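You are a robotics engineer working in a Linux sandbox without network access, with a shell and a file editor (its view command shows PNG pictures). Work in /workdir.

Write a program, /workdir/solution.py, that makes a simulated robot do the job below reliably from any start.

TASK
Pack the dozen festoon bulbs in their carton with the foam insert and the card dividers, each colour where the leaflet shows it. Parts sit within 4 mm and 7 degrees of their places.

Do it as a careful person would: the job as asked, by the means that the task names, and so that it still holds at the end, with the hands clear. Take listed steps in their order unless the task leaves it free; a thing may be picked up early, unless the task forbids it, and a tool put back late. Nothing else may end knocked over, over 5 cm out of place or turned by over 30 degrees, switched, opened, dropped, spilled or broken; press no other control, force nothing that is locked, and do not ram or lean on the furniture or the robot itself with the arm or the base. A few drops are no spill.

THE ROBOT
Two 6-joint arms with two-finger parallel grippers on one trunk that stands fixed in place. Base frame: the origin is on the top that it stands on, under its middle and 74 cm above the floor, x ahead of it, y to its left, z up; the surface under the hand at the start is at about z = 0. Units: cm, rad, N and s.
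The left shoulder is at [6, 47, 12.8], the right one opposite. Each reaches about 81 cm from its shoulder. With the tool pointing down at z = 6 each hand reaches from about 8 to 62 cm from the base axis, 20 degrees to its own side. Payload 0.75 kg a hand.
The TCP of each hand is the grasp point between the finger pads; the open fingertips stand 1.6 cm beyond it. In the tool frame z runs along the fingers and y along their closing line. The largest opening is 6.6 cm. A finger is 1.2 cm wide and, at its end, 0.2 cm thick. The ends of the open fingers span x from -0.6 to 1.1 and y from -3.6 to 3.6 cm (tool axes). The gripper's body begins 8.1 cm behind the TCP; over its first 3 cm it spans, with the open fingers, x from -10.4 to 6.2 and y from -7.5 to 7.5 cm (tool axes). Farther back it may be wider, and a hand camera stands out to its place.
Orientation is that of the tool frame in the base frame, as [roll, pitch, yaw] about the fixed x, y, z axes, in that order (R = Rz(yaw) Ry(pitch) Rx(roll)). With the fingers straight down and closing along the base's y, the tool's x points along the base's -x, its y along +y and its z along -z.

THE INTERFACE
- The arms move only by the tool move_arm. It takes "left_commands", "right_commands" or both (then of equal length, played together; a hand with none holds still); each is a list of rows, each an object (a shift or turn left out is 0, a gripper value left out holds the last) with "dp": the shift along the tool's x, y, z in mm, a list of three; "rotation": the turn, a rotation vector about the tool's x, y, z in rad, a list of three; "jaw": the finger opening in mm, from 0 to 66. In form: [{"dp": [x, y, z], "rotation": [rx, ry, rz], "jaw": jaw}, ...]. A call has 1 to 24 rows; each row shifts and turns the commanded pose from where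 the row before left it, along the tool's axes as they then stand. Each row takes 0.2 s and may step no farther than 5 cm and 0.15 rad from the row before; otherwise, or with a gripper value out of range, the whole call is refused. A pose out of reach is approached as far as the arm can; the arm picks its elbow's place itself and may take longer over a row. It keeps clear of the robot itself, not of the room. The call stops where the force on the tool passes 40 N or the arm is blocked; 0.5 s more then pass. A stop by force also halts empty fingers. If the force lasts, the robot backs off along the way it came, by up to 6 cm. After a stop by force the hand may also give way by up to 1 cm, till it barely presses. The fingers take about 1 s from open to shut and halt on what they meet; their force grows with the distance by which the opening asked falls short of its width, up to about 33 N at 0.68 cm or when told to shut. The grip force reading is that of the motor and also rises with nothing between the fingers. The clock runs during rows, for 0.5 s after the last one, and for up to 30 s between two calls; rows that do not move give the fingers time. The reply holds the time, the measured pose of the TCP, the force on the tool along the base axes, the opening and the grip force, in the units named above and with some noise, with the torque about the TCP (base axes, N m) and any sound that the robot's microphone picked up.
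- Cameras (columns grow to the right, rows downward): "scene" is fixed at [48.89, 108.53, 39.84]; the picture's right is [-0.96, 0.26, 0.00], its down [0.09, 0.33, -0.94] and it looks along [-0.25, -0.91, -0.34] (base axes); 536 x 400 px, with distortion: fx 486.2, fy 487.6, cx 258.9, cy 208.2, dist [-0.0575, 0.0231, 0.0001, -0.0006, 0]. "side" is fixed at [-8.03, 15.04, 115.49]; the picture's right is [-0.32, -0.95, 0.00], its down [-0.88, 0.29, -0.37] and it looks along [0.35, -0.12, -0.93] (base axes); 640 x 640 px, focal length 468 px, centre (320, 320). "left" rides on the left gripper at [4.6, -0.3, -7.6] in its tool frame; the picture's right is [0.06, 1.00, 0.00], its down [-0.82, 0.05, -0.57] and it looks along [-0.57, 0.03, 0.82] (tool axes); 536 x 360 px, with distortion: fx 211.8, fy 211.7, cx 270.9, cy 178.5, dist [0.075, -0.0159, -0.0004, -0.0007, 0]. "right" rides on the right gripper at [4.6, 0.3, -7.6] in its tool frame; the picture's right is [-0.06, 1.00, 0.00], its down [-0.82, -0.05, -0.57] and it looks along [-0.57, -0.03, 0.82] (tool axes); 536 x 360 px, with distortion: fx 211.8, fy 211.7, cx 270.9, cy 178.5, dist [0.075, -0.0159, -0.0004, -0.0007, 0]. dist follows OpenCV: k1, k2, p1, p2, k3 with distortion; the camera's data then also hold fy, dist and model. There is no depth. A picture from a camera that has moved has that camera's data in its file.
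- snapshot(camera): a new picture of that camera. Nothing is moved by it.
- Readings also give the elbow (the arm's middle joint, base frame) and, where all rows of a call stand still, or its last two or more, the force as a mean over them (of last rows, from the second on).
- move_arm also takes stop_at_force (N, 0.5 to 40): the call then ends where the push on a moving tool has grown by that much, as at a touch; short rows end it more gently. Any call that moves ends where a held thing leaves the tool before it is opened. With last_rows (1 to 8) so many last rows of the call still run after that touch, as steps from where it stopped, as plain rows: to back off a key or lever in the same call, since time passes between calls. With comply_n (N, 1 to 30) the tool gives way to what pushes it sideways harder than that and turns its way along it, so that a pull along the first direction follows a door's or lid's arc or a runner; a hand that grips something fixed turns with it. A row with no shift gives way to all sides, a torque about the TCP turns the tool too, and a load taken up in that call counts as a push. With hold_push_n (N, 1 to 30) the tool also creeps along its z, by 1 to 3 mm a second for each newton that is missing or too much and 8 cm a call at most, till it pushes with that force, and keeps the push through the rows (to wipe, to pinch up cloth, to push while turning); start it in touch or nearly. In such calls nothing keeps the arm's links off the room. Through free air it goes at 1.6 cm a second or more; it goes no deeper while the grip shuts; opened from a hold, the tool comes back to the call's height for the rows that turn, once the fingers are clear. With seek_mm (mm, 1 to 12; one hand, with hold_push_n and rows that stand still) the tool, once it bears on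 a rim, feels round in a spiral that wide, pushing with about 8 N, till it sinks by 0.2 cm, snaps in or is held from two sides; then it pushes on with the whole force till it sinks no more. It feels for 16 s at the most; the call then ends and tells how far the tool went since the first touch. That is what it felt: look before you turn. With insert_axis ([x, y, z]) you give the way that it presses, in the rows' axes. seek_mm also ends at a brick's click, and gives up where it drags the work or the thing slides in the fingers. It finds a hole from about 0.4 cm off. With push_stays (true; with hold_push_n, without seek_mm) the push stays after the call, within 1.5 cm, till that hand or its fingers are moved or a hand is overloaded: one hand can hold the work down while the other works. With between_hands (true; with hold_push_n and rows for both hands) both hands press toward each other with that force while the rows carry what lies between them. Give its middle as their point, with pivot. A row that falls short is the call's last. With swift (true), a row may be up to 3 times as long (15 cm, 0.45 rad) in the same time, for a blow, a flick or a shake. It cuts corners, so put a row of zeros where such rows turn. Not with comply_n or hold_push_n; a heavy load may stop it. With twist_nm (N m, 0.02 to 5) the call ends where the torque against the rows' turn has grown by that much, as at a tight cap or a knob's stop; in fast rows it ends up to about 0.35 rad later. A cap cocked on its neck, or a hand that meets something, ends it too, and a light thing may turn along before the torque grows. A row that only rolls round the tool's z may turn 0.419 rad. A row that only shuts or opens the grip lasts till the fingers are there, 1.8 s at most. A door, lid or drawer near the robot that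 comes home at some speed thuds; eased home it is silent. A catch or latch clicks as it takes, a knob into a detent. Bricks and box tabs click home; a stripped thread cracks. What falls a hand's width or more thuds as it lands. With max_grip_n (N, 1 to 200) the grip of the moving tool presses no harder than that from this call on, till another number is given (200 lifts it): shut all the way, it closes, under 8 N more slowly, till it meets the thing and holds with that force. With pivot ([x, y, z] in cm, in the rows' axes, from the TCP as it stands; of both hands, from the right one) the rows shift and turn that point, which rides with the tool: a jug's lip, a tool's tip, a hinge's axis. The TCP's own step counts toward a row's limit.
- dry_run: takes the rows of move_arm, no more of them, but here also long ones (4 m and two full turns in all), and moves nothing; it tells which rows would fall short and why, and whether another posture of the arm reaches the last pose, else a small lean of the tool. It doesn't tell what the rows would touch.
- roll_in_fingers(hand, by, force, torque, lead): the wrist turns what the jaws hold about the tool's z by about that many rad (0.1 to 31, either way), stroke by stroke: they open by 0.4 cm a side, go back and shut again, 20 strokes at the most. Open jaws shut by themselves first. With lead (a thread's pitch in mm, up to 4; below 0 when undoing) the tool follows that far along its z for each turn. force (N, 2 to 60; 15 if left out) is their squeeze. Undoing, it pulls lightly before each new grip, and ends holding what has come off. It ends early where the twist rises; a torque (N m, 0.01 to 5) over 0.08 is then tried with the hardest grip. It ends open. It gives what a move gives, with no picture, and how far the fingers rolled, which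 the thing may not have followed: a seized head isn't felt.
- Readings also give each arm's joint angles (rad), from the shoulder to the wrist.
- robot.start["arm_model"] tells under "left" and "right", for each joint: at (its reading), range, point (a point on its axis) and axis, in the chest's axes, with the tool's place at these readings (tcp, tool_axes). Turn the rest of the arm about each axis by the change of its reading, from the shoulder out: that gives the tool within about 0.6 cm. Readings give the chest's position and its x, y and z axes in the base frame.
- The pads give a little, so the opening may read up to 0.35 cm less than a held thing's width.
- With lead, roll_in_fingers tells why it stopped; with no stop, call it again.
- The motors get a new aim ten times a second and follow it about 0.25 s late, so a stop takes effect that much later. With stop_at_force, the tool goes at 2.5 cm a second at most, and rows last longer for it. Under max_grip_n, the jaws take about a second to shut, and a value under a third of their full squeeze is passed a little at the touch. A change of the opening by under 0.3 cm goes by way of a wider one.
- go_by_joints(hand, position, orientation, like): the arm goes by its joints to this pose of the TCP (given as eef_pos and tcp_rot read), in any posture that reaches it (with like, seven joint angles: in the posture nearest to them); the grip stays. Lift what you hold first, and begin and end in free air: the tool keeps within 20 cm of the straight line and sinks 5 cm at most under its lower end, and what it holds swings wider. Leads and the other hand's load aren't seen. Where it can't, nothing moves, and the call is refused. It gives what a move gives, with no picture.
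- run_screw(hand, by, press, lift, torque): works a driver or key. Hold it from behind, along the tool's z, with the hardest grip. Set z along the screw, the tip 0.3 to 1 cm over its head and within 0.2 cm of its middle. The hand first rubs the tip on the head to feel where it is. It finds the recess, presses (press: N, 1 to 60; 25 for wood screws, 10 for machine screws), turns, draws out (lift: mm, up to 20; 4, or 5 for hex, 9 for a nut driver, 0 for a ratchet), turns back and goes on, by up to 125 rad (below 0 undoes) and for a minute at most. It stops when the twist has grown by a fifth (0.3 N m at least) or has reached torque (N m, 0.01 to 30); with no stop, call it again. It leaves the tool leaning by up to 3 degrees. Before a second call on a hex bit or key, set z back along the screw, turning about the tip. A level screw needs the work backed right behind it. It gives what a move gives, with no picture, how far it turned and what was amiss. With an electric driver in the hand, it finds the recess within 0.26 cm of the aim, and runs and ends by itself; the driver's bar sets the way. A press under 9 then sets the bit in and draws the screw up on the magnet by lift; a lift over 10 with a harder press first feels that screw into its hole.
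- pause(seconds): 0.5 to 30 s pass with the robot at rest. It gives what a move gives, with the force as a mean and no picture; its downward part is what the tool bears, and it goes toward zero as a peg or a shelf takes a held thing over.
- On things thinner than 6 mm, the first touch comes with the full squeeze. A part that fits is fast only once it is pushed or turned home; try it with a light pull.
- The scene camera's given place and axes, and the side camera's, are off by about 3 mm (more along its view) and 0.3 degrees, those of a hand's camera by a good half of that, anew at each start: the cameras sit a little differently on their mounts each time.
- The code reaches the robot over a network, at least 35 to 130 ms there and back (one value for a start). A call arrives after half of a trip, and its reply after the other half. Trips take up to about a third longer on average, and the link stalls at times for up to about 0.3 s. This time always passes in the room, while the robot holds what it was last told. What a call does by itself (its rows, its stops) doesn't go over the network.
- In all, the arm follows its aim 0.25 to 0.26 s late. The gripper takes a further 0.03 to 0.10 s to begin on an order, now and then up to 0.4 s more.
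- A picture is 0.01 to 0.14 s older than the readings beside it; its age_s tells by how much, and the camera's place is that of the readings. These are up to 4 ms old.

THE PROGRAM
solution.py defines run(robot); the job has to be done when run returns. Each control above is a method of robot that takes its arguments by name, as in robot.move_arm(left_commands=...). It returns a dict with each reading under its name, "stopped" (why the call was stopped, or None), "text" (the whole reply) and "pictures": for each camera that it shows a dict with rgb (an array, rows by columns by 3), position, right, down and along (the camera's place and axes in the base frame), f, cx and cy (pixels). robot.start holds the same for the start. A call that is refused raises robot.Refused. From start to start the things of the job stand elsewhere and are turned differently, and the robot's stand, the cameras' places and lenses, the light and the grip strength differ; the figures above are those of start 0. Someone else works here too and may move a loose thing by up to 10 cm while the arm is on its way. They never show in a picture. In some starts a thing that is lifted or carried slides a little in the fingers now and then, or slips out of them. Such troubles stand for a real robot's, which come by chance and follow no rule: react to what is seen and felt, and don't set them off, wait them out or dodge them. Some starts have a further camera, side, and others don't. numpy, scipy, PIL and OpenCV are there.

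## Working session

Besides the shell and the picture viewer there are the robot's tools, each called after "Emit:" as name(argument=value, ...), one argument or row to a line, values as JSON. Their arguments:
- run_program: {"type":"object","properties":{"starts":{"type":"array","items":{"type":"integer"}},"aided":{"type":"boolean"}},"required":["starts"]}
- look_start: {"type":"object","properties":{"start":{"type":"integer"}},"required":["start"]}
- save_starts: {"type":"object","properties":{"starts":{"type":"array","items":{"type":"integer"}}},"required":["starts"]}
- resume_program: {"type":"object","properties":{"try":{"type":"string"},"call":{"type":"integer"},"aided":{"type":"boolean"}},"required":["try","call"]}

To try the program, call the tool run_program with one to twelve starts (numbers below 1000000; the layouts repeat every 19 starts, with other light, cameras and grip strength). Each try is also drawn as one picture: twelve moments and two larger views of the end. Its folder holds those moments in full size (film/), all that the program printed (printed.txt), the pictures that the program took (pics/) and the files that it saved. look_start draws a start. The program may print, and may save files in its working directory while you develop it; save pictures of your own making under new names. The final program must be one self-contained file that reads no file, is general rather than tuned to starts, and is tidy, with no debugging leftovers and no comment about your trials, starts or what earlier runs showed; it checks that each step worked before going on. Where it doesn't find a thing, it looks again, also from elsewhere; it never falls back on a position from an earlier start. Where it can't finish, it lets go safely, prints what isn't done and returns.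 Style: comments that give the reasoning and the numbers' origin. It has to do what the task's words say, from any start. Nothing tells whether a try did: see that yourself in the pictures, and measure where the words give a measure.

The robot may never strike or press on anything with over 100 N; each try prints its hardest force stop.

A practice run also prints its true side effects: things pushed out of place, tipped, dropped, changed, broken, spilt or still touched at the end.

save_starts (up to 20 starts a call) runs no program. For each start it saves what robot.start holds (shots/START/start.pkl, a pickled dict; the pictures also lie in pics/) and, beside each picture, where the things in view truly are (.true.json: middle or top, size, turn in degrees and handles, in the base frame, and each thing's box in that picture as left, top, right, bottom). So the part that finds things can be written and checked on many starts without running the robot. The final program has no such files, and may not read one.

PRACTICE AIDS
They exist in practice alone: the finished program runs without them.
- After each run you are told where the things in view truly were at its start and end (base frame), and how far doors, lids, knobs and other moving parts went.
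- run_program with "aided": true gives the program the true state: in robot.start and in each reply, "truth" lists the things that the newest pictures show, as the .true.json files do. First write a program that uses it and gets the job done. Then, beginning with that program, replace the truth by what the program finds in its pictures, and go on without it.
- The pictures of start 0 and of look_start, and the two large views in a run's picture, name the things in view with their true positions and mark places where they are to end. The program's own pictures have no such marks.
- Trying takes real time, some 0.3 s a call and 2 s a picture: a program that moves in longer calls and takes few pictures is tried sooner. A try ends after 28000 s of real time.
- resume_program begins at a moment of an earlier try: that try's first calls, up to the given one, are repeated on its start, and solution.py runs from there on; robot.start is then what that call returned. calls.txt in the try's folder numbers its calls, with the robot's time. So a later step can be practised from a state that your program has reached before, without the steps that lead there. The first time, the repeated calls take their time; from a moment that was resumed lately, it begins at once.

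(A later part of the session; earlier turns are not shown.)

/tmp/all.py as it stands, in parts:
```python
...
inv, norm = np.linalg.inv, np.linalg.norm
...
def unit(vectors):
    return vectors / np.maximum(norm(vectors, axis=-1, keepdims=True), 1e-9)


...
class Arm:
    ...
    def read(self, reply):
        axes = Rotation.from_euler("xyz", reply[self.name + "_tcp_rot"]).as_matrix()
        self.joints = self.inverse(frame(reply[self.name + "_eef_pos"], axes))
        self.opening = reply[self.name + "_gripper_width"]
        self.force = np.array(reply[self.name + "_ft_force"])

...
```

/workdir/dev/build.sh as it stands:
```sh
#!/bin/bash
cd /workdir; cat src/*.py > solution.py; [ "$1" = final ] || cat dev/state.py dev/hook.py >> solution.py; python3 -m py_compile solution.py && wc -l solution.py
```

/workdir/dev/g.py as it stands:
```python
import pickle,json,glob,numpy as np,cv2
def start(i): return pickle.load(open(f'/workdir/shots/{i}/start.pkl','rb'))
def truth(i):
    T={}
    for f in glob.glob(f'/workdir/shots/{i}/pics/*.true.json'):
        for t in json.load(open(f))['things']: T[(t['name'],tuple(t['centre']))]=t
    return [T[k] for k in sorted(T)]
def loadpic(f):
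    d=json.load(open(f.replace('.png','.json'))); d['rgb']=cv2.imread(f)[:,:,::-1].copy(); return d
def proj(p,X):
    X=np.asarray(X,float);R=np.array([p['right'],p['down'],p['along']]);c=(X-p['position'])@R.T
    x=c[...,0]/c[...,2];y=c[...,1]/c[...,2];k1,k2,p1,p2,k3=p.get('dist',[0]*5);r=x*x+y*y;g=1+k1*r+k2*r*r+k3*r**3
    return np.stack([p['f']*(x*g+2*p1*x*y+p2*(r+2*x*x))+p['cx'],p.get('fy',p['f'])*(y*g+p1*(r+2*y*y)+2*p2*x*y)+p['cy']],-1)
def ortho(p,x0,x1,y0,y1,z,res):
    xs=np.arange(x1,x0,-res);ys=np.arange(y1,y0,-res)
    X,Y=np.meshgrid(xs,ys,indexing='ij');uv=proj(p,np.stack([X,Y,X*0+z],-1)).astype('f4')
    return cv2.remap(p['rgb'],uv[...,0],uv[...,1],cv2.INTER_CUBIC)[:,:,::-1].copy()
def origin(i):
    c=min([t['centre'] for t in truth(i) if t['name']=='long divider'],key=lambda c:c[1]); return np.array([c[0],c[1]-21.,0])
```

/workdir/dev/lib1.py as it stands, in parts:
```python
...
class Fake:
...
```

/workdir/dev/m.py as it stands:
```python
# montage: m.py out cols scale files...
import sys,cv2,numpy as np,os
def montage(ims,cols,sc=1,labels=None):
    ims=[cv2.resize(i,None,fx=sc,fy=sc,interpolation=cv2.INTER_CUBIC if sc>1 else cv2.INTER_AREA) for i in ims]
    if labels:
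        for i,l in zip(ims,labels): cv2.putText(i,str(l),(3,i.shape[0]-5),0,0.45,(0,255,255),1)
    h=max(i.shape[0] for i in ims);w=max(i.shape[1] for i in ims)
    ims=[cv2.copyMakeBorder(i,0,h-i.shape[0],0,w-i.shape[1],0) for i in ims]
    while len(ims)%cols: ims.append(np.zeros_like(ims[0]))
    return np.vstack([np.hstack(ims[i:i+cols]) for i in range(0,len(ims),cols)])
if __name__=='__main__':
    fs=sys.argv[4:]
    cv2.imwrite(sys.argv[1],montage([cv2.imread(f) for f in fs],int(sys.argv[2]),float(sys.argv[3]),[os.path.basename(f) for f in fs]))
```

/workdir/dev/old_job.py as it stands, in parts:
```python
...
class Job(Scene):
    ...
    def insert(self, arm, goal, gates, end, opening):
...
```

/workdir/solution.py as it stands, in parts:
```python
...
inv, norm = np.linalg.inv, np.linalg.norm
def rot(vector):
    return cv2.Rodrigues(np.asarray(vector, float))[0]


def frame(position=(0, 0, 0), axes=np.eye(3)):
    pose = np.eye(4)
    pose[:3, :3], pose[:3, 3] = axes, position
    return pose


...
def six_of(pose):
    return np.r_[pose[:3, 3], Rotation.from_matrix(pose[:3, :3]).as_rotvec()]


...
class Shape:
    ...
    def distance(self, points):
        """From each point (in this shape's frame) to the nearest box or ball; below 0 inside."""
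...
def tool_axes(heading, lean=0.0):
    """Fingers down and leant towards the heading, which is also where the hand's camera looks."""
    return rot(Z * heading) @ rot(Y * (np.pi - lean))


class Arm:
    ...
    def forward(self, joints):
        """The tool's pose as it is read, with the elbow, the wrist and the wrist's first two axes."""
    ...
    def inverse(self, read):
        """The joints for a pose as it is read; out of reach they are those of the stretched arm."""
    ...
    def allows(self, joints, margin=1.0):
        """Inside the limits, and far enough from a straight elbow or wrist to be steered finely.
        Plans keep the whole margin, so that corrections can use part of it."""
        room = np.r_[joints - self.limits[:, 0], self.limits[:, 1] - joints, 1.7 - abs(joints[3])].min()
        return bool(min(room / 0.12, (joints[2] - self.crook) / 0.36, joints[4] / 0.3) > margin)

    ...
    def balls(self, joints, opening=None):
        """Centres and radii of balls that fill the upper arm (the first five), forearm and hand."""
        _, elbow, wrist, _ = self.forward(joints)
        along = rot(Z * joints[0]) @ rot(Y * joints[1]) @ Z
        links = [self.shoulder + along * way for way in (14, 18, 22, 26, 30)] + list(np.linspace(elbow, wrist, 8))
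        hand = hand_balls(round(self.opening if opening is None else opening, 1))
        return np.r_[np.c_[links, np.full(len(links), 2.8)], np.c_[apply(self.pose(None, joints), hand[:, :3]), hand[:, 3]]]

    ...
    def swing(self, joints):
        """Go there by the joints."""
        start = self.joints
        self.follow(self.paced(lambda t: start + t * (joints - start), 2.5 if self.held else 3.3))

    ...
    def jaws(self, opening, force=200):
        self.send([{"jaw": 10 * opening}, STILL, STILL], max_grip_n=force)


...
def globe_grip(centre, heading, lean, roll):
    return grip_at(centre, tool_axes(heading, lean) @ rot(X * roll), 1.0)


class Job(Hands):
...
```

```bash
cd /workdir
cat src/*.py > solution.py; cat >> solution.py <<'E'

def run(robot):
    import pickle
    J=Job(robot);arm=J.right;rng=np.random.default_rng(int(abs(robot.start['right_eef_pos'][0])*100));out=[]
    J.left.swing(J.left.home);arm.swing(arm.home)
    while len(out)<500:
        p=np.array([rng.uniform(-5,32),rng.uniform(-62,10),rng.uniform(2,20)])
        pose=frame(p,tool_axes(rng.uniform(-3.14,3.14),rng.uniform(-.9,.9))@rot(X*rng.uniform(-.3,.3)));q=arm.inverse(pose)
        if not arm.allows(q): continue
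        b=arm.balls(q)
        g=J.feet.shape.distance(b[:,:3])-b[:,3];s=cdist(b[13:,:3],b[:5,:3])-b[13:,3:]-b[:5,3]
        if not -.5<min(g.min(),s.min())<4.5: continue
        st=six_of(inv(arm.forward(arm.aim)[0])@pose)
        r=robot.dry_run(right_commands=[{"dp":(10*st[:3]).tolist(),"rotation":st[3:].tolist()}])
        out.append((q,b,g,s,r['text']))
    pickle.dump(out,open('dry.pkl','wb'))
E
```

```text
(no output)
```

Emit:
run_program(
  starts=[0,1],
  aided=true,
)

```text
start 0: the program ran to its end; ended at 61 s after 502 calls; force stops 0; side effects: none; picture: runs/015_start0/film.png
truly, at the start (base frame, cm): foam insert middle [38.5, 52.2, 1.3], turned 163.0 degrees; long divider middle [31.0, 24.6, 3.5], turned 0.0 degrees; long divider middle [31.0, 21.0, 3.5], turned 0.0 degrees; short divider middle [31.0, 35.4, 3.0], turned 0.0 degrees; short divider middle [31.0, 31.8, 3.0], turned 0.0 degrees; short divider middle [31.0, 28.2, 3.0], turned 0.0 degrees; red festoon bulb middle [22.3, -34.2, 4.3], turned 90.0 degrees; yellow festoon bulb middle [20.8, -43.0, 3.9], turned 1.0 degrees; green festoon bulb middle [41.5, -43.0, 3.9], turned 172.0 degrees; blue festoon bulb middle [55.9, -23.5, 3.9], turned 120.0 degrees; green festoon bulb middle [10.7, -7.8, 3.9], turned 179.0 degrees; blue festoon bulb middle [47.3, -32.6, 3.9], turned 39.0 degrees; red festoon bulb middle [33.3, -44.3, 3.9], turned 79.0 degrees; yellow festoon bulb middle [5.2, -30.0, 3.9], turned -33.0 degrees; yellow festoon bulb middle [7.4, -15.5, 3.9], turned -114.0 degrees; red festoon bulb middle [15.8, 9.6, 3.9], turned -91.0 degrees
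truly, at the end (base frame, cm): foam insert middle [38.5, 52.2, 1.3], turned 163.0 degrees; long divider middle [31.0, 24.6, 3.5], turned 0.0 degrees; long divider middle [31.0, 21.0, 3.5], turned 0.0 degrees; short divider middle [31.0, 35.4, 3.0], turned 0.0 degrees; short divider middle [31.0, 31.8, 3.0], turned 0.0 degrees; short divider middle [31.0, 28.2, 3.0], turned 0.0 degrees; red festoon bulb middle [22.3, -34.2, 4.3], turned 90.0 degrees; yellow festoon bulb middle [20.8, -43.0, 3.9], turned 1.0 degrees; green festoon bulb middle [41.5, -43.0, 3.9], turned 172.0 degrees; blue festoon bulb middle [55.9, -23.5, 3.9], turned 120.0 degrees; green festoon bulb middle [10.7, -7.8, 3.9], turned 179.0 degrees; blue festoon bulb middle [47.3, -32.6, 3.9], turned 39.0 degrees; red festoon bulb middle [33.3, -44.3, 3.9], turned 79.0 degrees; yellow festoon bulb middle [5.2, -30.0, 3.9], turned -33.0 degrees; yellow festoon bulb middle [7.4, -15.5, 3.9], turned -114.0 degrees; red festoon bulb middle [15.8, 9.6, 3.9], turned -91.0 degrees

start 1: the program ran to its end; ended at 44 s after 502 calls; force stops 0; side effects: none; picture: runs/015_start1/film.png
truly, at the start (base frame, cm): foam insert middle [36.8, 49.0, 1.3], turned -170.0 degrees; long divider middle [36.0, 24.6, 3.5], turned 0.0 degrees; long divider middle [36.0, 21.0, 3.5], turned 0.0 degrees; short divider middle [36.0, 35.4, 3.0], turned 0.0 degrees; short divider middle [36.0, 31.8, 3.0], turned 0.0 degrees; short divider middle [36.0, 28.2, 3.0], turned 0.0 degrees; red festoon bulb middle [16.4, -9.4, 3.9], turned 27.0 degrees; yellow festoon bulb middle [34.1, -34.2, 4.3], turned 137.0 degrees; green festoon bulb middle [15.3, -29.9, 3.9], turned -162.0 degrees; blue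 festoon bulb middle [61.1, -30.3, 3.9], turned 9.0 degrees; green festoon bulb middle [46.5, -45.5, 3.9], turned 161.0 degrees; blue festoon bulb middle [53.4, -29.2, 3.9], turned 164.0 degrees; red festoon bulb middle [29.6, -14.7, 3.9], turned 103.0 degrees; yellow festoon bulb middle [34.1, -27.0, 4.3], turned 59.0 degrees; yellow festoon bulb middle [6.8, -6.7, 3.9], turned -5.0 degrees; red festoon bulb middle [17.9, -37.1, 3.9], turned -12.0 degrees
truly, at the end (base frame, cm): foam insert middle [36.8, 49.0, 1.3], turned -170.0 degrees; long divider middle [36.0, 24.6, 3.5], turned 0.0 degrees; long divider middle [36.0, 21.0, 3.5], turned 0.0 degrees; short divider middle [36.0, 35.4, 3.0], turned 0.0 degrees; short divider middle [36.0, 31.8, 3.0], turned 0.0 degrees; short divider middle [36.0, 28.2, 3.0], turned 0.0 degrees; red festoon bulb middle [16.4, -9.4, 3.9], turned 27.0 degrees; yellow festoon bulb middle [34.1, -34.2, 4.3], turned 137.0 degrees; green festoon bulb middle [15.3, -29.9, 3.9], turned -162.0 degrees; blue festoon bulb middle [61.1, -30.3, 3.9], turned 9.0 degrees; green festoon bulb middle [46.5, -45.5, 3.9], turned 161.0 degrees; blue festoon bulb middle [53.4, -29.2, 3.9], turned 164.0 degrees; red festoon bulb middle [29.6, -14.7, 3.9], turned 103.0 degrees; yellow festoon bulb middle [34.1, -27.0, 4.3], turned 59.0 degrees; yellow festoon bulb middle [6.8, -6.7, 3.9], turned -5.0 degrees; red festoon bulb middle [17.9, -37.1, 3.9], turned -12.0 degrees
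```

```bash
cd /workdir; dev/build.sh; python3 - <<'E'
import pickle,re,numpy as np,collections
np.set_printoptions(precision=1,suppress=True,linewidth=170)
D=sum([pickle.load(open(f'runs/015_start{i}/dry.pkl','rb')) for i in (0,1)],[])
print(collections.Counter(re.sub(r'[-\d.]+','#',d[4])[:200] for d in D).most_common(6))
rows=[]
for q,b,g,s,t in D:
    k=g.argmin();p=b[k]
    kind='self' if s.min()<g.min() else 'mast' if p[1]>-25 else 'plate' if p[2]-p[3]-.4<g[k]+1e-6 else 'base'
    rows.append((kind,min(g.min(),s.min()),'meet' in t,k if kind!='self' else 13+s.min(1).argmin(),p,'another' in t))
for kind in('self','mast','plate','base'):
    print(kind,[(lo,sum(r[2] for r in rows if r[0]==kind and lo<=r[1]<lo+.5),sum(1 for r in rows if r[0]==kind and lo<=r[1]<lo+.5)) for lo in np.arange(-.5,4.5,.5).tolist()])
E
```

```text
1774 solution.py
[('every row is in reach', 579), ('right hand would fall short: row # (row #: joint # at its end (# is at the shoulder); short by # cm and # rad; another posture of the arm reaches the last pose)', 121), ("right hand would fall short: row # (row #: the arm would meet the robot's body; short by # cm and # rad; no clear posture reaches the last pose from here; it does with the tool turned by [#, #, #] rad", 111), ("right hand would fall short: row # (row #: the arm would meet the robot's body; short by # cm and # rad; no clear posture reaches the last pose from here)", 105), ("right hand would fall short: row # (row #: the arm would meet the robot's body; short by # cm and # rad; another posture of the arm reaches the last pose)", 56), ('right hand would fall short: row # (row #: joint # at its end (# is at the shoulder); short by # cm and # rad; no clear posture reaches the last pose from here; it does with the tool turned by [#, #,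 ', 12)]
self [(-0.5, 0, 0), (0.0, 0, 0), (0.5, 0, 0), (1.0, 0, 0), (1.5, 0, 0), (2.0, 0, 0), (2.5, 0, 0), (3.0, 0, 0), (3.5, 0, 0), (4.0, 0, 0)]
mast [(-0.5, 4, 32), (0.0, 1, 38), (0.5, 0, 24), (1.0, 0, 28), (1.5, 0, 30), (2.0, 0, 36), (2.5, 0, 37), (3.0, 0, 36), (3.5, 0, 29), (4.0, 0, 27)]
plate [(-0.5, 0, 0), (0.0, 5, 5), (0.5, 4, 5), (1.0, 6, 7), (1.5, 2, 3), (2.0, 2, 8), (2.5, 6, 10), (3.0, 1, 11), (3.5, 1, 7), (4.0, 0, 10)]
base [(-0.5, 42, 57), (0.0, 43, 59), (0.5, 34, 69), (1.0, 28, 50), (1.5, 21, 64), (2.0, 23, 66), (2.5, 17, 58), (3.0, 21, 72), (3.5, 7, 61), (4.0, 4, 61)]
```

```bash
cd /workdir; cat > /tmp/t.py <<'E'
exec(open('/workdir/dev/lib1.py').read())
import re
np.set_printoptions(precision=1,suppress=True,linewidth=170)
D=sum([pickle.load(open(f'runs/015_start{i}/dry.pkl','rb')) for i in (0,1)],[])
J=Job(Fake(0));a=J.right;S=a.shoulder;print(S)
D=[d for d in D if ('meet' in d[4] or 'every' in d[4]) and d[1][d[2].argmin(),1]<-25]
n=0
for q,b,g,s,t in sorted(D,key=lambda d:-d[2].min()):
    if 'meet' in t and n<36:
        n+=1;k=g.argmin();T=a.forward(q)[0]
        print('%.1f self%.1f'%(g.min(),s.min()),k,b[k]-[*S[:2],0,0],'tcp',T[:3,3]-[*S[:2],0],'q',q,re.search(r'by ([\d.]+ cm and [\d.]+)',t)[1],'other' in t)
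E
OMP_NUM_THREADS=1 python3 /tmp/t.py
```

```text
[  6.  -47.   12.8]
4.4 self13.2 22 [-6.5 -3.2 21.5  1.4] tcp [-5.5 -9.1 19.5] q [-2.4 -1.2  2.5  0.2  1.5  0.1] 9.2 cm and 0.593 True
4.3 self12.5 108 [-7.8 -5.2 15.9  0. ] tcp [-10.6  -7.9  16.4] q [-2.2 -0.5  2.3 -0.2  1.7 -1.1] 13.5 cm and 0.367 True
4.2 self12.3 106 [-9.3 -2.7 14.1  0. ] tcp [-10.7  -6.3  14.8] q [-2.7 -0.4  2.3  0.1  1.7 -2.5] 17.9 cm and 0.192 True
4.1 self10.3 13 [-0.5 -3.7 25.   3.1] tcp [-9.8  5.5 18.8] q [-2.6 -1.1  2.5 -0.5  1.7 -2. ] 12.3 cm and 0.262 True
4.0 self14.0 101 [10.6  5.6 10.1  1.4] tcp [11.4 10.7  6.3] q [ 0.3 -0.2  2.5  0.3  1.3 -2.1] 0.7 cm and 0.07 False
3.9 self15.1 15 [-5.  -6.7 19.5  1.3] tcp [-10.7 -14.7  17.5] q [-2.6 -1.2  2.7  0.4  0.9 -0.4] 19.2 cm and 0.977 True
3.9 self8.7 46 [-0.5 -7.3 18.6  0. ] tcp [-3.8 -6.4 19.1] q [ 2.9 -1.3  2.5  0.4  1.9  1.9] 7.6 cm and 0.262 True
3.9 self14.6 26 [ 7.7 -9.   4.2  0. ] tcp [  9.9 -11.9   4.9] q [-1.3 -0.2  2.5  0.3  1.2  1. ] 5.5 cm and 0.401 False
3.7 self14.8 20 [-2.8 11.6 12.8  2.6] tcp [ 2.7 17.3  5.7] q [ 2.1 -0.3  2.6 -0.6  1.1  2.5] 2.9 cm and 0.052 True
3.6 self15.1 108 [-5.6  9.   8.3  0. ] tcp [-4.  12.5  8.6] q [ 1.8 -0.3  2.5  0.   1.4 -0.6] 2.9 cm and 0.192 False
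3.6 self13.3 100 [-4.9 -9.  14.9  1.4] tcp [ -8.7 -12.5  11.5] q [-2.2 -0.7  2.6  0.1  1.2 -1.6] 11.0 cm and 0.157 True
3.6 self12.4 107 [-5.7 -4.3 18.3  0. ] tcp [-8.5 -2.3 19.8] q [-2.6 -0.5  2.3 -0.1  2.   0.1] 15.0 cm and 1.047 True
3.5 self10.8 21 [10.3  5.  10.   1.4] tcp [15.3  2.7  7.1] q [ 0.8 -0.2  2.5 -0.5  1.4  2.9] 0.4 cm and 0.035 False
3.5 self11.0 126 [-6.9  1.8 18.3  0. ] tcp [-10.9   2.   18.9] q [-2.6 -0.8  2.4 -0.4  1.8 -1.1] 14.6 cm and 0.576 True
3.4 self9.3 26 [-8.6 -0.1 15.2  0. ] tcp [-8.6  3.5 16.2] q [ 2.6 -0.7  2.4  0.1  1.7  2.8] 11.8 cm and 0.105 True
3.4 self13.9 100 [ -1.3 -10.9  11.5   1.4] tcp [  0.6 -14.9   7.2] q [-2.  -0.3  2.5  0.4  1.3 -2.4] 8.6 cm and 0.122 False
3.4 self10.3 29 [-6.7 -3.  17.9  0. ] tcp [-10.   -4.7  19.2] q [-2.  -0.6  2.3 -0.4  1.9  2.2] 14.6 cm and 0.733 True
3.4 self14.0 21 [-7.1  8.7 10.8  1.4] tcp [-8.4 13.7  7.6] q [ 2.3 -0.6  2.6 -0.2  1.1  2.3] 9.5 cm and 0.035 False
3.4 self16.7 100 [-12.9   9.2   9.2   1.4] tcp [-9.  12.8  6. ] q [ 2.4 -0.   2.4 -0.2  1.4 -0.5] 11.6 cm and 0.82 True
3.4 self13.2 21 [-1.1 10.4 12.4  1.4] tcp [-3.  14.6  8.3] q [ 1.4 -0.5  2.6  0.3  1.2  1.4] 4.6 cm and 0.035 False
3.3 self13.9 101 [-1.1 11.3 10.2  1.4] tcp [-3.7 15.4  6.3] q [ 1.4 -0.3  2.6  0.4  1.2 -1.8] 6.8 cm and 0.541 False
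3.3 self13.3 13 [ 2.6 12.5 11.   3.1] tcp [-8.4 18.8  3.8] q [ 1.8 -0.5  2.8  0.5  0.5  1.8] 10.5 cm and 0.122 True
3.3 self13.1 21 [-8.  -6.9 12.   1.4] tcp [ -8.8 -12.    8.6] q [-2.6 -0.5  2.6  0.3  1.3  1.1] 19.8 cm and 1.065 False
3.3 self13.7 108 [-3.7 -9.3  9.5  0. ] tcp [ -6.6 -11.9  10.1] q [-2.1 -0.5  2.5 -0.   1.4 -1. ] 8.7 cm and 0.227 False
3.3 self12.2 101 [-10.8  -8.7   9.7   1.4] tcp [ -8.2 -14.5   9.1] q [-2.8 -0.1  2.5  0.5  1.5 -2.8] 20.6 cm and 0.401 True
3.2 self10.9 107 [-6.8 -0.1 18.3  0. ] tcp [-7.2  3.6 18.5] q [ 2.7 -0.4  2.3 -0.   2.  -0.1] 10.7 cm and 0.82 True
3.2 self15.1 101 [ 7.   8.8 10.   1.4] tcp [11.8 10.7  6.4] q [ 1.4 -0.2  2.6 -0.6  1.3 -0.4] 0.7 cm and 0.052 False
3.2 self13.9 99 [11.4  0.5 12.7  2.6] tcp [15.6 -7.3  6.8] q [ 0.4 -0.2  2.6 -0.7  1.3 -0.6] 0.8 cm and 0.052 False
3.1 self9.3 22 [-6.6 -6.6 16.4  1.4] tcp [ -9.1 -12.   14.3] q [-1.1 -0.8  2.7 -0.8  1.6  1.8] 17.4 cm and 1.1 True
3.1 self14.9 100 [  0.8 -11.4   8.6   1.4] tcp [  3.1 -14.6   3.9] q [-1.2 -0.3  2.6 -0.2  1.  -2.1] 12.5 cm and 0.314 False
3.1 self14.3 101 [10.2 -4.1 10.3  1.4] tcp [14.5 -4.4  5.8] q [-0.3 -0.4  2.6  0.   1.1 -1.4] 1.6 cm and 0.07 False
3.1 self13.5 21 [ 8.9 -5.5 11.8  1.4] tcp [10.5 -9.4  7.3] q [-0.9 -0.5  2.6  0.1  1.2  2.1] 3.5 cm and 0.349 False
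3.1 self15.3 27 [ 3.5 12.8  1.9  0. ] tcp [ 7.  14.3  2.5] q [ 0.7 -0.3  2.7  0.4  1.   1.5] 3.9 cm and 0.157 False
3.0 self13.3 27 [9.4 2.8 8.9 0. ] tcp [13.1  3.8  9.3] q [ 0.7 -0.3  2.5 -0.3  1.5  2.3] 0.4 cm and 0.035 False
3.0 self13.8 112 [-6.7 -6.8  9.9  0. ] tcp [-9.7 -9.2 10.9] q [-1.8 -0.3  2.5 -0.4  1.6 -0.3] 14.6 cm and 0.471 False
3.0 self15.7 105 [ 9.3 -9.3  3.3  0. ] tcp [ 10.7 -12.4   4.9] q [-0.7 -0.4  2.6 -0.2  1.  -1. ] 3.5 cm and 0.052 False
```

```bash
cd /workdir; python3 - <<'E'
import sys;sys.path.insert(0,'dev')
from g import *
P=[(i,*t['centre']) for i in range(19) for t in truth(i) if 'bulb' in t['name'] and np.hypot(t['centre'][0]-6,t['centre'][1]+47)<17.5]
print([(p,round(np.hypot(p[1]-6,p[2]+47).item(),1)) for p in P])
E
cat src/*.py > solution.py; cat >> solution.py <<'E'

def run(robot):
    import pickle
    J=Job(robot);arm=J.right;rng=np.random.default_rng(int(abs(robot.start['right_eef_pos'][0])*100));out=[]
    J.left.swing(J.left.home);arm.swing(arm.home);arm.jaws(5.5)
    while len(out)<700:
        r,a=rng.uniform(9,19),rng.uniform(-.8,2.4)
        p=np.array([6+r*np.cos(a),-47+r*np.sin(a),rng.choice([5.7,5.7,2.4])])
        pose=globe_grip(p,rng.uniform(-3.14,3.14),rng.uniform(-.9,.9),rng.uniform(-.3,.3));q=arm.inverse(pose);h=arm.inverse(frame(rot(Z*a)@X*10+5*Z)@pose)
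        if not arm.allows(q) or not arm.allows(h): continue
        b=arm.balls(q)
        g=J.feet.shape.distance(b[:,:3])-b[:,3];s=cdist(b[13:,:3],b[:5,:3])-b[13:,3:]-b[:5,3]
        if not 0<min(g.min(),s.min())<7: continue
        P=[arm.forward(j)[0] for j in [*np.linspace(arm.aim,h,8),q]]
        r=robot.dry_run(right_commands=[{"dp":(10*st[:3]).tolist(),"rotation":st[3:].tolist()} for st in (six_of(inv(a)@b) for a,b in zip(P,P[1:]))])
        out.append((q,b,g,s,r['text'],p,{k:v for k,v in r.items() if k not in('pictures','truth')}))
    pickle.dump(out,open('dry.pkl','wb'))
E
```

```text
[((0, 5.2, -30.0, 3.9), 17.0), ((0, 20.8, -43.0, 3.9), 15.3), ((1, 17.9, -37.1, 3.9), 15.5), ((2, 14.7, -33.4, 3.9), 16.1), ((3, 18.6, -39.0, 3.9), 14.9), ((5, 21.6, -46.5, 1.9), 15.6), ((7, 19.7, -46.0, 3.9), 13.7), ((8, 21.6, -52.4, 3.9), 16.5), ((9, 20.0, -44.9, 3.9), 14.2), ((10, 20.0, -47.3, 3.9), 14.0), ((13, 7.9, -32.2, 1.9), 14.9), ((14, 7.1, -30.9, 3.9), 16.1), ((14, 15.4, -46.5, 4.3), 9.4), ((15, 12.8, -38.5, 4.3), 10.9), ((15, 15.8, -50.6, 4.3), 10.4), ((16, 14.3, -38.9, 4.3), 11.6), ((17, 13.5, -31.4, 3.9), 17.3), ((17, 19.1, -47.4, 3.9), 13.1), ((17, 13.9, -38.6, 4.3), 11.5), ((18, 8.2, -30.7, 3.9), 16.4)]
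```

Emit:
run_program(
  starts=[0],
  aided=true,
)

```text
start 0: the program ran to its end; ended at 84 s after 703 calls; force stops 0; side effects: none; picture: runs/016_start0/film.png
truly, at the start (base frame, cm): foam insert middle [38.5, 52.2, 1.3], turned 163.0 degrees; long divider middle [31.0, 24.6, 3.5], turned 0.0 degrees; long divider middle [31.0, 21.0, 3.5], turned 0.0 degrees; short divider middle [31.0, 35.4, 3.0], turned 0.0 degrees; short divider middle [31.0, 31.8, 3.0], turned 0.0 degrees; short divider middle [31.0, 28.2, 3.0], turned 0.0 degrees; red festoon bulb middle [22.3, -34.2, 4.3], turned 90.0 degrees; yellow festoon bulb middle [20.8, -43.0, 3.9], turned 1.0 degrees; green festoon bulb middle [41.5, -43.0, 3.9], turned 172.0 degrees; blue festoon bulb middle [55.9, -23.5, 3.9], turned 120.0 degrees; green festoon bulb middle [10.7, -7.8, 3.9], turned 179.0 degrees; blue festoon bulb middle [47.3, -32.6, 3.9], turned 39.0 degrees; red festoon bulb middle [33.3, -44.3, 3.9], turned 79.0 degrees; yellow festoon bulb middle [5.2, -30.0, 3.9], turned -33.0 degrees; yellow festoon bulb middle [7.4, -15.5, 3.9], turned -114.0 degrees; red festoon bulb middle [15.8, 9.6, 3.9], turned -91.0 degrees
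truly, at the end (base frame, cm): foam insert middle [38.5, 52.2, 1.3], turned 163.0 degrees; long divider middle [31.0, 24.6, 3.5], turned 0.0 degrees; long divider middle [31.0, 21.0, 3.5], turned 0.0 degrees; short divider middle [31.0, 35.4, 3.0], turned 0.0 degrees; short divider middle [31.0, 31.8, 3.0], turned 0.0 degrees; short divider middle [31.0, 28.2, 3.0], turned 0.0 degrees; red festoon bulb middle [22.3, -34.2, 4.3], turned 90.0 degrees; yellow festoon bulb middle [20.8, -43.0, 3.9], turned 1.0 degrees; green festoon bulb middle [41.5, -43.0, 3.9], turned 172.0 degrees; blue festoon bulb middle [55.9, -23.5, 3.9], turned 120.0 degrees; green festoon bulb middle [10.7, -7.8, 3.9], turned 179.0 degrees; blue festoon bulb middle [47.3, -32.6, 3.9], turned 39.0 degrees; red festoon bulb middle [33.3, -44.3, 3.9], turned 79.0 degrees; yellow festoon bulb middle [5.2, -30.0, 3.9], turned -33.0 degrees; yellow festoon bulb middle [7.4, -15.5, 3.9], turned -114.0 degrees; red festoon bulb middle [15.8, 9.6, 3.9], turned -91.0 degrees
```

```bash
cd /workdir; dev/build.sh; cat > /tmp/t.py <<'E'
exec(open('/workdir/dev/lib1.py').read())
import re
np.set_printoptions(precision=1,suppress=True,linewidth=170)
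D=pickle.load(open(f'runs/016_start0/dry.pkl','rb'))
J=Job(Fake(0));a=J.right;S=a.shoulder
print([d[6] for d in D if 'every' in d[4]][0],[d[6] for d in D if 'meet' in d[4]][0])
D=[d for d in D if ('meet' in d[4] and 'short: row 8' in d[4] or 'every' in d[4])];print(len(D))
for z in (5.7,2.4):
  E=[d for d in D if d[5][2]==z]
  print(z,'gap',[(lo,sum('meet' in d[4] for d in E if lo<=d[2].min()<lo+.5),sum(1 for d in E if lo<=d[2].min()<lo+.5)) for lo in np.arange(0,6,.5).tolist()])
  R=lambda d:norm((d[5]-S)[:2])
  print('r',[(lo,sum('meet' in d[4] for d in E if lo<=R(d)<lo+1),sum(1 for d in E if lo<=R(d)<lo+1)) for lo in range(9,19)])
for d in sorted(D,key=R)[:150]:
    if 'every' in d[4] and R(d)<13.5:
        T=a.forward(d[0])[0];u=unit((d[5]-S)*[1,1,0]);M=np.array([u,np.cross(Z,u),Z])
        print('%.1f'%R(d),d[5]-S*[1,1,0],'z',M@T[:3,2],'x',M@T[:3,0],'%.1f'%d[2].min())
E
OMP_NUM_THREADS=1 python3 /tmp/t.py; python3 dev/m.py /tmp/a.png 2 1.4 shots/14/pics/000_side.png shots/15/pics/000_side.png
```

```text
1774 solution.py
{'stopped': None, 'text': 'every row is in reach', 'every row is in reach': ''} {'stopped': None, 'text': "right hand would fall short: row 8 (row 8: the arm would meet the robot's body; short by 2.3 cm and 0.0 rad; no clear posture reaches the last pose from here)", 'right hand would fall short': "row 8 (row 8: the arm would meet the robot's body; short by 2.3 cm and 0.0 rad; no clear posture reaches the last pose from here)"}
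700
5.7 gap [(0.0, 38, 41), (0.5, 30, 33), (1.0, 35, 39), (1.5, 31, 35), (2.0, 21, 31), (2.5, 22, 36), (3.0, 16, 36), (3.5, 7, 33), (4.0, 3, 44), (4.5, 1, 46), (5.0, 0, 37), (5.5, 0, 66)]
r [(9, 6, 6), (10, 18, 18), (11, 28, 29), (12, 25, 28), (13, 45, 56), (14, 26, 53), (15, 17, 60), (16, 22, 82), (17, 12, 63), (18, 5, 82)]
2.4 gap [(0.0, 23, 24), (0.5, 46, 54), (1.0, 27, 34), (1.5, 13, 23), (2.0, 7, 21), (2.5, 1, 13), (3.0, 2, 12), (3.5, 2, 15), (4.0, 0, 7), (4.5, 0, 8), (5.0, 0, 4), (5.5, 0, 8)]
r [(9, 6, 6), (10, 7, 7), (11, 13, 14), (12, 9, 14), (13, 20, 25), (14, 11, 19), (15, 19, 35), (16, 15, 32), (17, 13, 30), (18, 8, 41)]
11.2 [ 2.1 11.   5.7] z [-0.3  0.2 -0.9] x [-0.9 -0.   0.3] 3.3
11.6 [7.6 8.8 2.4] z [-0.4  0.1 -0.9] x [-0.9 -0.3  0.4] 0.3
12.1 [8.5 8.6 2.4] z [-0.7 -0.  -0.8] x [-0.7 -0.3  0.6] 0.6
12.1 [11.9 -2.3  2.4] z [-0.6 -0.1 -0.8] x [-0.8 -0.1  0.6] 1.5
12.2 [ 6.5 10.3  5.7] z [-0.5  0.  -0.9] x [-0.9 -0.2  0.4] 3.9
12.4 [ 4.8 11.5  2.4] z [-0.5  0.1 -0.9] x [-0.9 -0.1  0.5] 0.6
12.5 [ 0.4 12.5  2.4] z [-0.7  0.1 -0.7] x [-0.7  0.2  0.7] 1.6
12.7 [12.2 -3.5  5.7] z [-0.3  0.2 -0.9] x [-0.9 -0.2  0.3] 4.0
12.8 [ 9.2 -9.   5.7] z [-0.6 -0.  -0.8] x [-0.8 -0.1  0.6] 4.1
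12.9 [12.8 -1.4  2.4] z [-0.3  0.1 -0.9] x [-0.9 -0.3  0.3] 2.3
13.0 [ 5.6 11.8  5.7] z [ 0.1 -0.  -1. ] x [-1.  -0.2 -0.1] 1.2
13.1 [ 9.5 -9.   5.7] z [-0.4 -0.3 -0.9] x [-0.9 -0.1  0.5] 3.7
13.1 [10.1  8.4  2.4] z [-0.1  0.3 -1. ] x [-1.   0.   0.1] 0.9
13.1 [ 6.5 11.4  2.4] z [-0.4 -0.  -0.9] x [ 0.8  0.5 -0.4] 0.8
```

View /tmp/a.png

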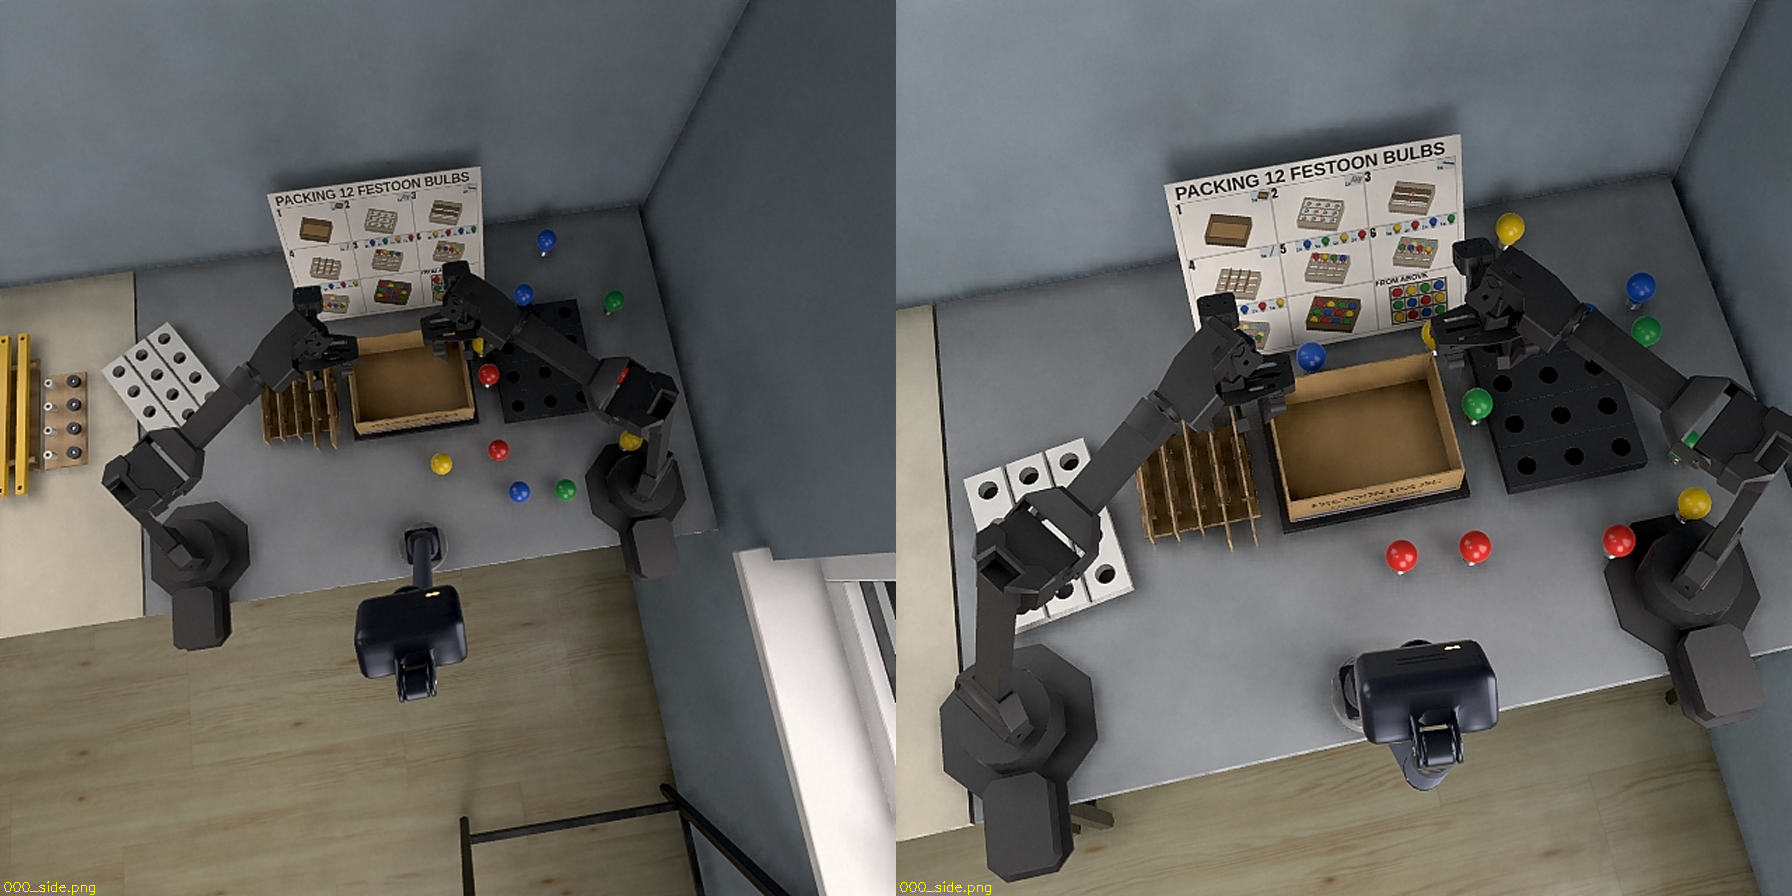

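```bash
cd /workdir; cat > /tmp/t.py <<'E'
exec(open('/workdir/dev/lib1.py').read())
import re
np.set_printoptions(precision=1,suppress=True,linewidth=170)
D=pickle.load(open(f'runs/016_start0/dry.pkl','rb'))
J=Job(Fake(0));a=J.right;S=a.shoulder*[1,1,0];B=[];POS=[]
for q,b,g,s,t,p,_ in D:
    T=a.forward(q)[0]
    if 'meet' in t:
        sh_=float(re.search(r'by ([\d.]+) cm',t)[1]);T=frame(unit(unit((p-S)*[1,1,0])*10+5*Z)*sh_)@T
        if sh_>9 or float(re.search(r'and ([\d.]+) rad',t)[1])>0: continue
    b=a.balls(a.inverse(T),5.5)[13:];b[:,:3]-=S;B.append(b);POS.append((T,'meet' in t))
B=np.array(B);print(len(B));pickle.dump((B,POS),open('/tmp/B.pkl','wb'))
for name,k in (('tips',B[0,:,3]==0),('bulge',B[0,:,3]==1.4),('rail',B[0,:,3]==2.6),('d405',B[0,:,3]==3.1),('cam',B[0,:,3]==1.3)):
    P=B[:,k].reshape(-1,4);r=norm(P[:,:2],axis=1)-P[:,3]
    print(name,' '.join(f'{z}:{np.sort(r[m])[[0,min(2,m.sum()-1)]]}' for z in range(0,26) if (m:=abs(P[:,2]-z)<.5).any()))
P=B[:,B[0,:,3]==0].reshape(-1,4);P=P[(P[:,2]>3)&(P[:,2]<9)];an=np.degrees(np.arctan2(P[:,1],P[:,0]));r=norm(P[:,:2],axis=1)
print(' '.join(f'{z}:{r[m].min():.1f}' for z in range(-45,140,15) if (m:=abs(an-z)<7.5).any()))
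E
OMP_NUM_THREADS=1 python3 /tmp/t.py
```

```text
700
tips 1:[10.9 11. ] 2:[10.2 10.3] 3:[10. 10.] 4:[ 9.9 10. ] 5:[9.9 9.9] 6:[9.8 9.8] 7:[9.7 9.8] 8:[9.7 9.8] 9:[9.5 9.6] 10:[9.4 9.8] 11:[10.2 10.3] 12:[10.5 10.8]
bulge 3:[13.8 15.1] 4:[12.8 13.1] 5:[11.  11.8] 6:[10.5 10.8] 7:[10.1 10.9] 8:[ 9.2 10.1] 9:[8.6 9.5] 10:[8.3 9. ] 11:[8.3 8.9] 12:[8.6 8.7] 13:[9.4 9.4] 14:[9.8 9.9] 15:[10.5 10.6]
rail 7:[13.6 21. ] 8:[11.3 13.4] 9:[11.7 13.4] 10:[10.2 10.9] 11:[8. 9.] 12:[8.8 9. ] 13:[7.3 7.9] 14:[6.6 7.6] 15:[6.1 6.4] 16:[6.7 7.5] 17:[8.4 8.5] 18:[8.2 8.8]
d405 3:[19.4 22.5] 4:[20.  21.4] 5:[20.  22.5] 6:[18.1 22.6] 7:[15.1 16.2] 8:[14.3 19.2] 9:[10.6 17.2] 10:[12.7 14.6] 11:[7.8 9.5] 12:[ 9.6 14.6] 13:[5.8 9.2] 14:[6.  9.3] 15:[ 6.6 12.2] 16:[5.2 9. ] 17:[6.6 7.7] 18:[4.4 8.5] 19:[4.3 7.5] 20:[5.3 7.1] 21:[6.1 8.9] 22:[ 9.  10.6] 23:[12.6 14.1]
cam 5:[19.5 19.5] 6:[16.4 18.8] 7:[13.9 15.9] 8:[11.  15.4] 9:[10.7 12.9] 10:[ 8.3 10. ] 11:[7.9 9.5] 12:[6.7 7.7] 13:[6.3 6.6] 14:[5.9 7.1] 15:[6.5 6.9] 16:[6.8 8.5] 17:[ 8.8 10.7] 18:[12.8 13.6]
-45:11.3 -30:11.4 -15:10.5 0:10.3 15:10.5 30:10.6 45:10.8 60:9.7 75:9.6 90:10.2 105:10.7 120:11.0 135:10.5
```

```bash
cd /workdir; cat src/*.py > solution.py; cat >> solution.py <<'E'

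def run(robot):
    import pickle,re
    J=Job(robot);arm=J.right;out=[];rng=np.random.default_rng(0)
    J.left.swing(J.left.home);arm.swing(arm.home);print(arm.limits.T)
    def limit(a,z,h,l,ro):
        P=lambda r:globe_grip(np.array([6+r*np.cos(a),-47+r*np.sin(a),z]),a+h,l,ro)
        hi,st=20,.8
        if not arm.allows(arm.inverse(P(hi)),.2): return None
        for k in range(2):
            Q=[arm.forward(j)[0] for j in np.linspace(arm.aim,arm.inverse(P(20)),8)]+[P(hi-st*i) for i in range(17)]
            t=robot.dry_run(right_commands=[{"dp":(10*s[:3]).tolist(),"rotation":s[3:].tolist()} for s in (six_of(inv(a)@b) for a,b in zip(Q,Q[1:]))])['text']
            m=re.search(r'short: rows? (\d+)',t)
            if not m or 'meet' not in t or int(m[1])<9: return None
            hi-=st*(int(m[1])-9);st/=15
        out.append((P(hi),arm.opening));return round(hi,2)
    for w in (6.6,5.5,4.3):
        arm.jaws(w)
        for a in (0,.9):
            for h,s in ((np.pi,1),(0,-1)): print(w,a,s,[limit(a,5.95,h,s*l,0) for l in (0,.2,.4,.6,.8,1.,1.2)])
        for k in range(90): limit(rng.uniform(-.6,2),rng.choice([2.5,5.95,5.95,9,12,16]),rng.uniform(-3.14,3.14),rng.uniform(-.9,.9),rng.uniform(-.3,.3))
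    pickle.dump(out,open('dry.pkl','wb'))
E
```

```text
(no output)
```

Emit:
run_program(
  starts=[14],
  aided=true,
)

```text
start 14: the program ran to its end; ended at 40 s after 550 calls; force stops 0; side effects: none; picture: runs/017_start14/film.png
truly, at the start (base frame, cm): foam insert middle [43.8, 52.1, 1.3], turned 32.0 degrees; long divider middle [36.0, 19.6, 3.5], turned 0.0 degrees; long divider middle [36.0, 16.0, 3.5], turned 0.0 degrees; short divider middle [36.0, 30.4, 3.0], turned 0.0 degrees; short divider middle [36.0, 26.8, 3.0], turned 0.0 degrees; short divider middle [36.0, 23.2, 3.0], turned 0.0 degrees; red festoon bulb middle [34.5, -19.2, 3.9], turned -94.0 degrees; yellow festoon bulb middle [41.8, -19.0, 3.9], turned -11.0 degrees; green festoon bulb middle [7.1, -30.9, 3.9], turned 106.0 degrees; blue festoon bulb middle [8.1, -21.3, 3.9], turned 15.0 degrees; green festoon bulb middle [47.7, -50.0, 3.9], turned 132.0 degrees; blue festoon bulb middle [52.2, -30.1, 3.9], turned -153.0 degrees; red festoon bulb middle [17.5, -18.5, 3.9], turned -178.0 degrees; yellow festoon bulb middle [16.3, -6.1, 3.9], turned 137.0 degrees; yellow festoon bulb middle [15.4, -46.5, 4.3], turned 13.0 degrees; red festoon bulb middle [29.9, -48.8, 3.9], turned 23.0 degrees
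truly, at the end (base frame, cm): foam insert middle [43.8, 52.1, 1.3], turned 32.0 degrees; long divider middle [36.0, 19.6, 3.5], turned 0.0 degrees; long divider middle [36.0, 16.0, 3.5], turned 0.0 degrees; short divider middle [36.0, 30.4, 3.0], turned 0.0 degrees; short divider middle [36.0, 26.8, 3.0], turned 0.0 degrees; short divider middle [36.0, 23.2, 3.0], turned 0.0 degrees; red festoon bulb middle [34.5, -19.2, 3.9], turned -94.0 degrees; yellow festoon bulb middle [41.8, -19.0, 3.9], turned -11.0 degrees; green festoon bulb middle [7.1, -30.9, 3.9], turned 106.0 degrees; blue festoon bulb middle [8.1, -21.3, 3.9], turned 15.0 degrees; green festoon bulb middle [47.7, -50.0, 3.9], turned 132.0 degrees; blue festoon bulb middle [52.2, -30.1, 3.9], turned -153.0 degrees; red festoon bulb middle [17.5, -18.5, 3.9], turned -178.0 degrees; yellow festoon bulb middle [16.3, -6.1, 3.9], turned 137.0 degrees; yellow festoon bulb middle [15.6, -46.5, 4.2], turned 14.0 degrees; red festoon bulb middle [29.9, -48.8, 3.9], turned 23.0 degrees
[[-3.05433 -1.81514  0.03491 -3.05433 -1.8326  -3.05433]
 [ 3.05433  1.22173  3.10669  3.05433  2.19911  3.05433]]
6.6 0 1 [None, None, None, None, None, None, None]
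6.6 0 -1 [None, 11.63, 11.84, 11.89, 12.0, 11.95, None]
6.6 0.9 1 [None, None, None, None, None, None, None]
6.6 0.9 -1 [11.89, 11.57, 11.84, 11.95, None, None, None]
5.5 0 1 [None, None, None, None, None, None, None]
5.5 0 -1 [12.0, 11.68, 11.84, 11.89, 12.05, 11.95, None]
5.5 0.9 1 [None, None, None, None, None, None, None]
5.5 0.9 -1 [None, 11.68, None, None, 12.16, 12.05, 12.16]
4.3 0 1 [None, None, None, None, None, None, None]
4.3 0 -1 [12.05, 11.63, 11.79, 11.89, 12.0, 11.95, None]
4.3 0.9 1 [None, None, None, None, None, None, None]
4.3 0.9 -1 [12.11, 11.84, 12.05, 12.05, 12.27, 12.16, 12.21]
```

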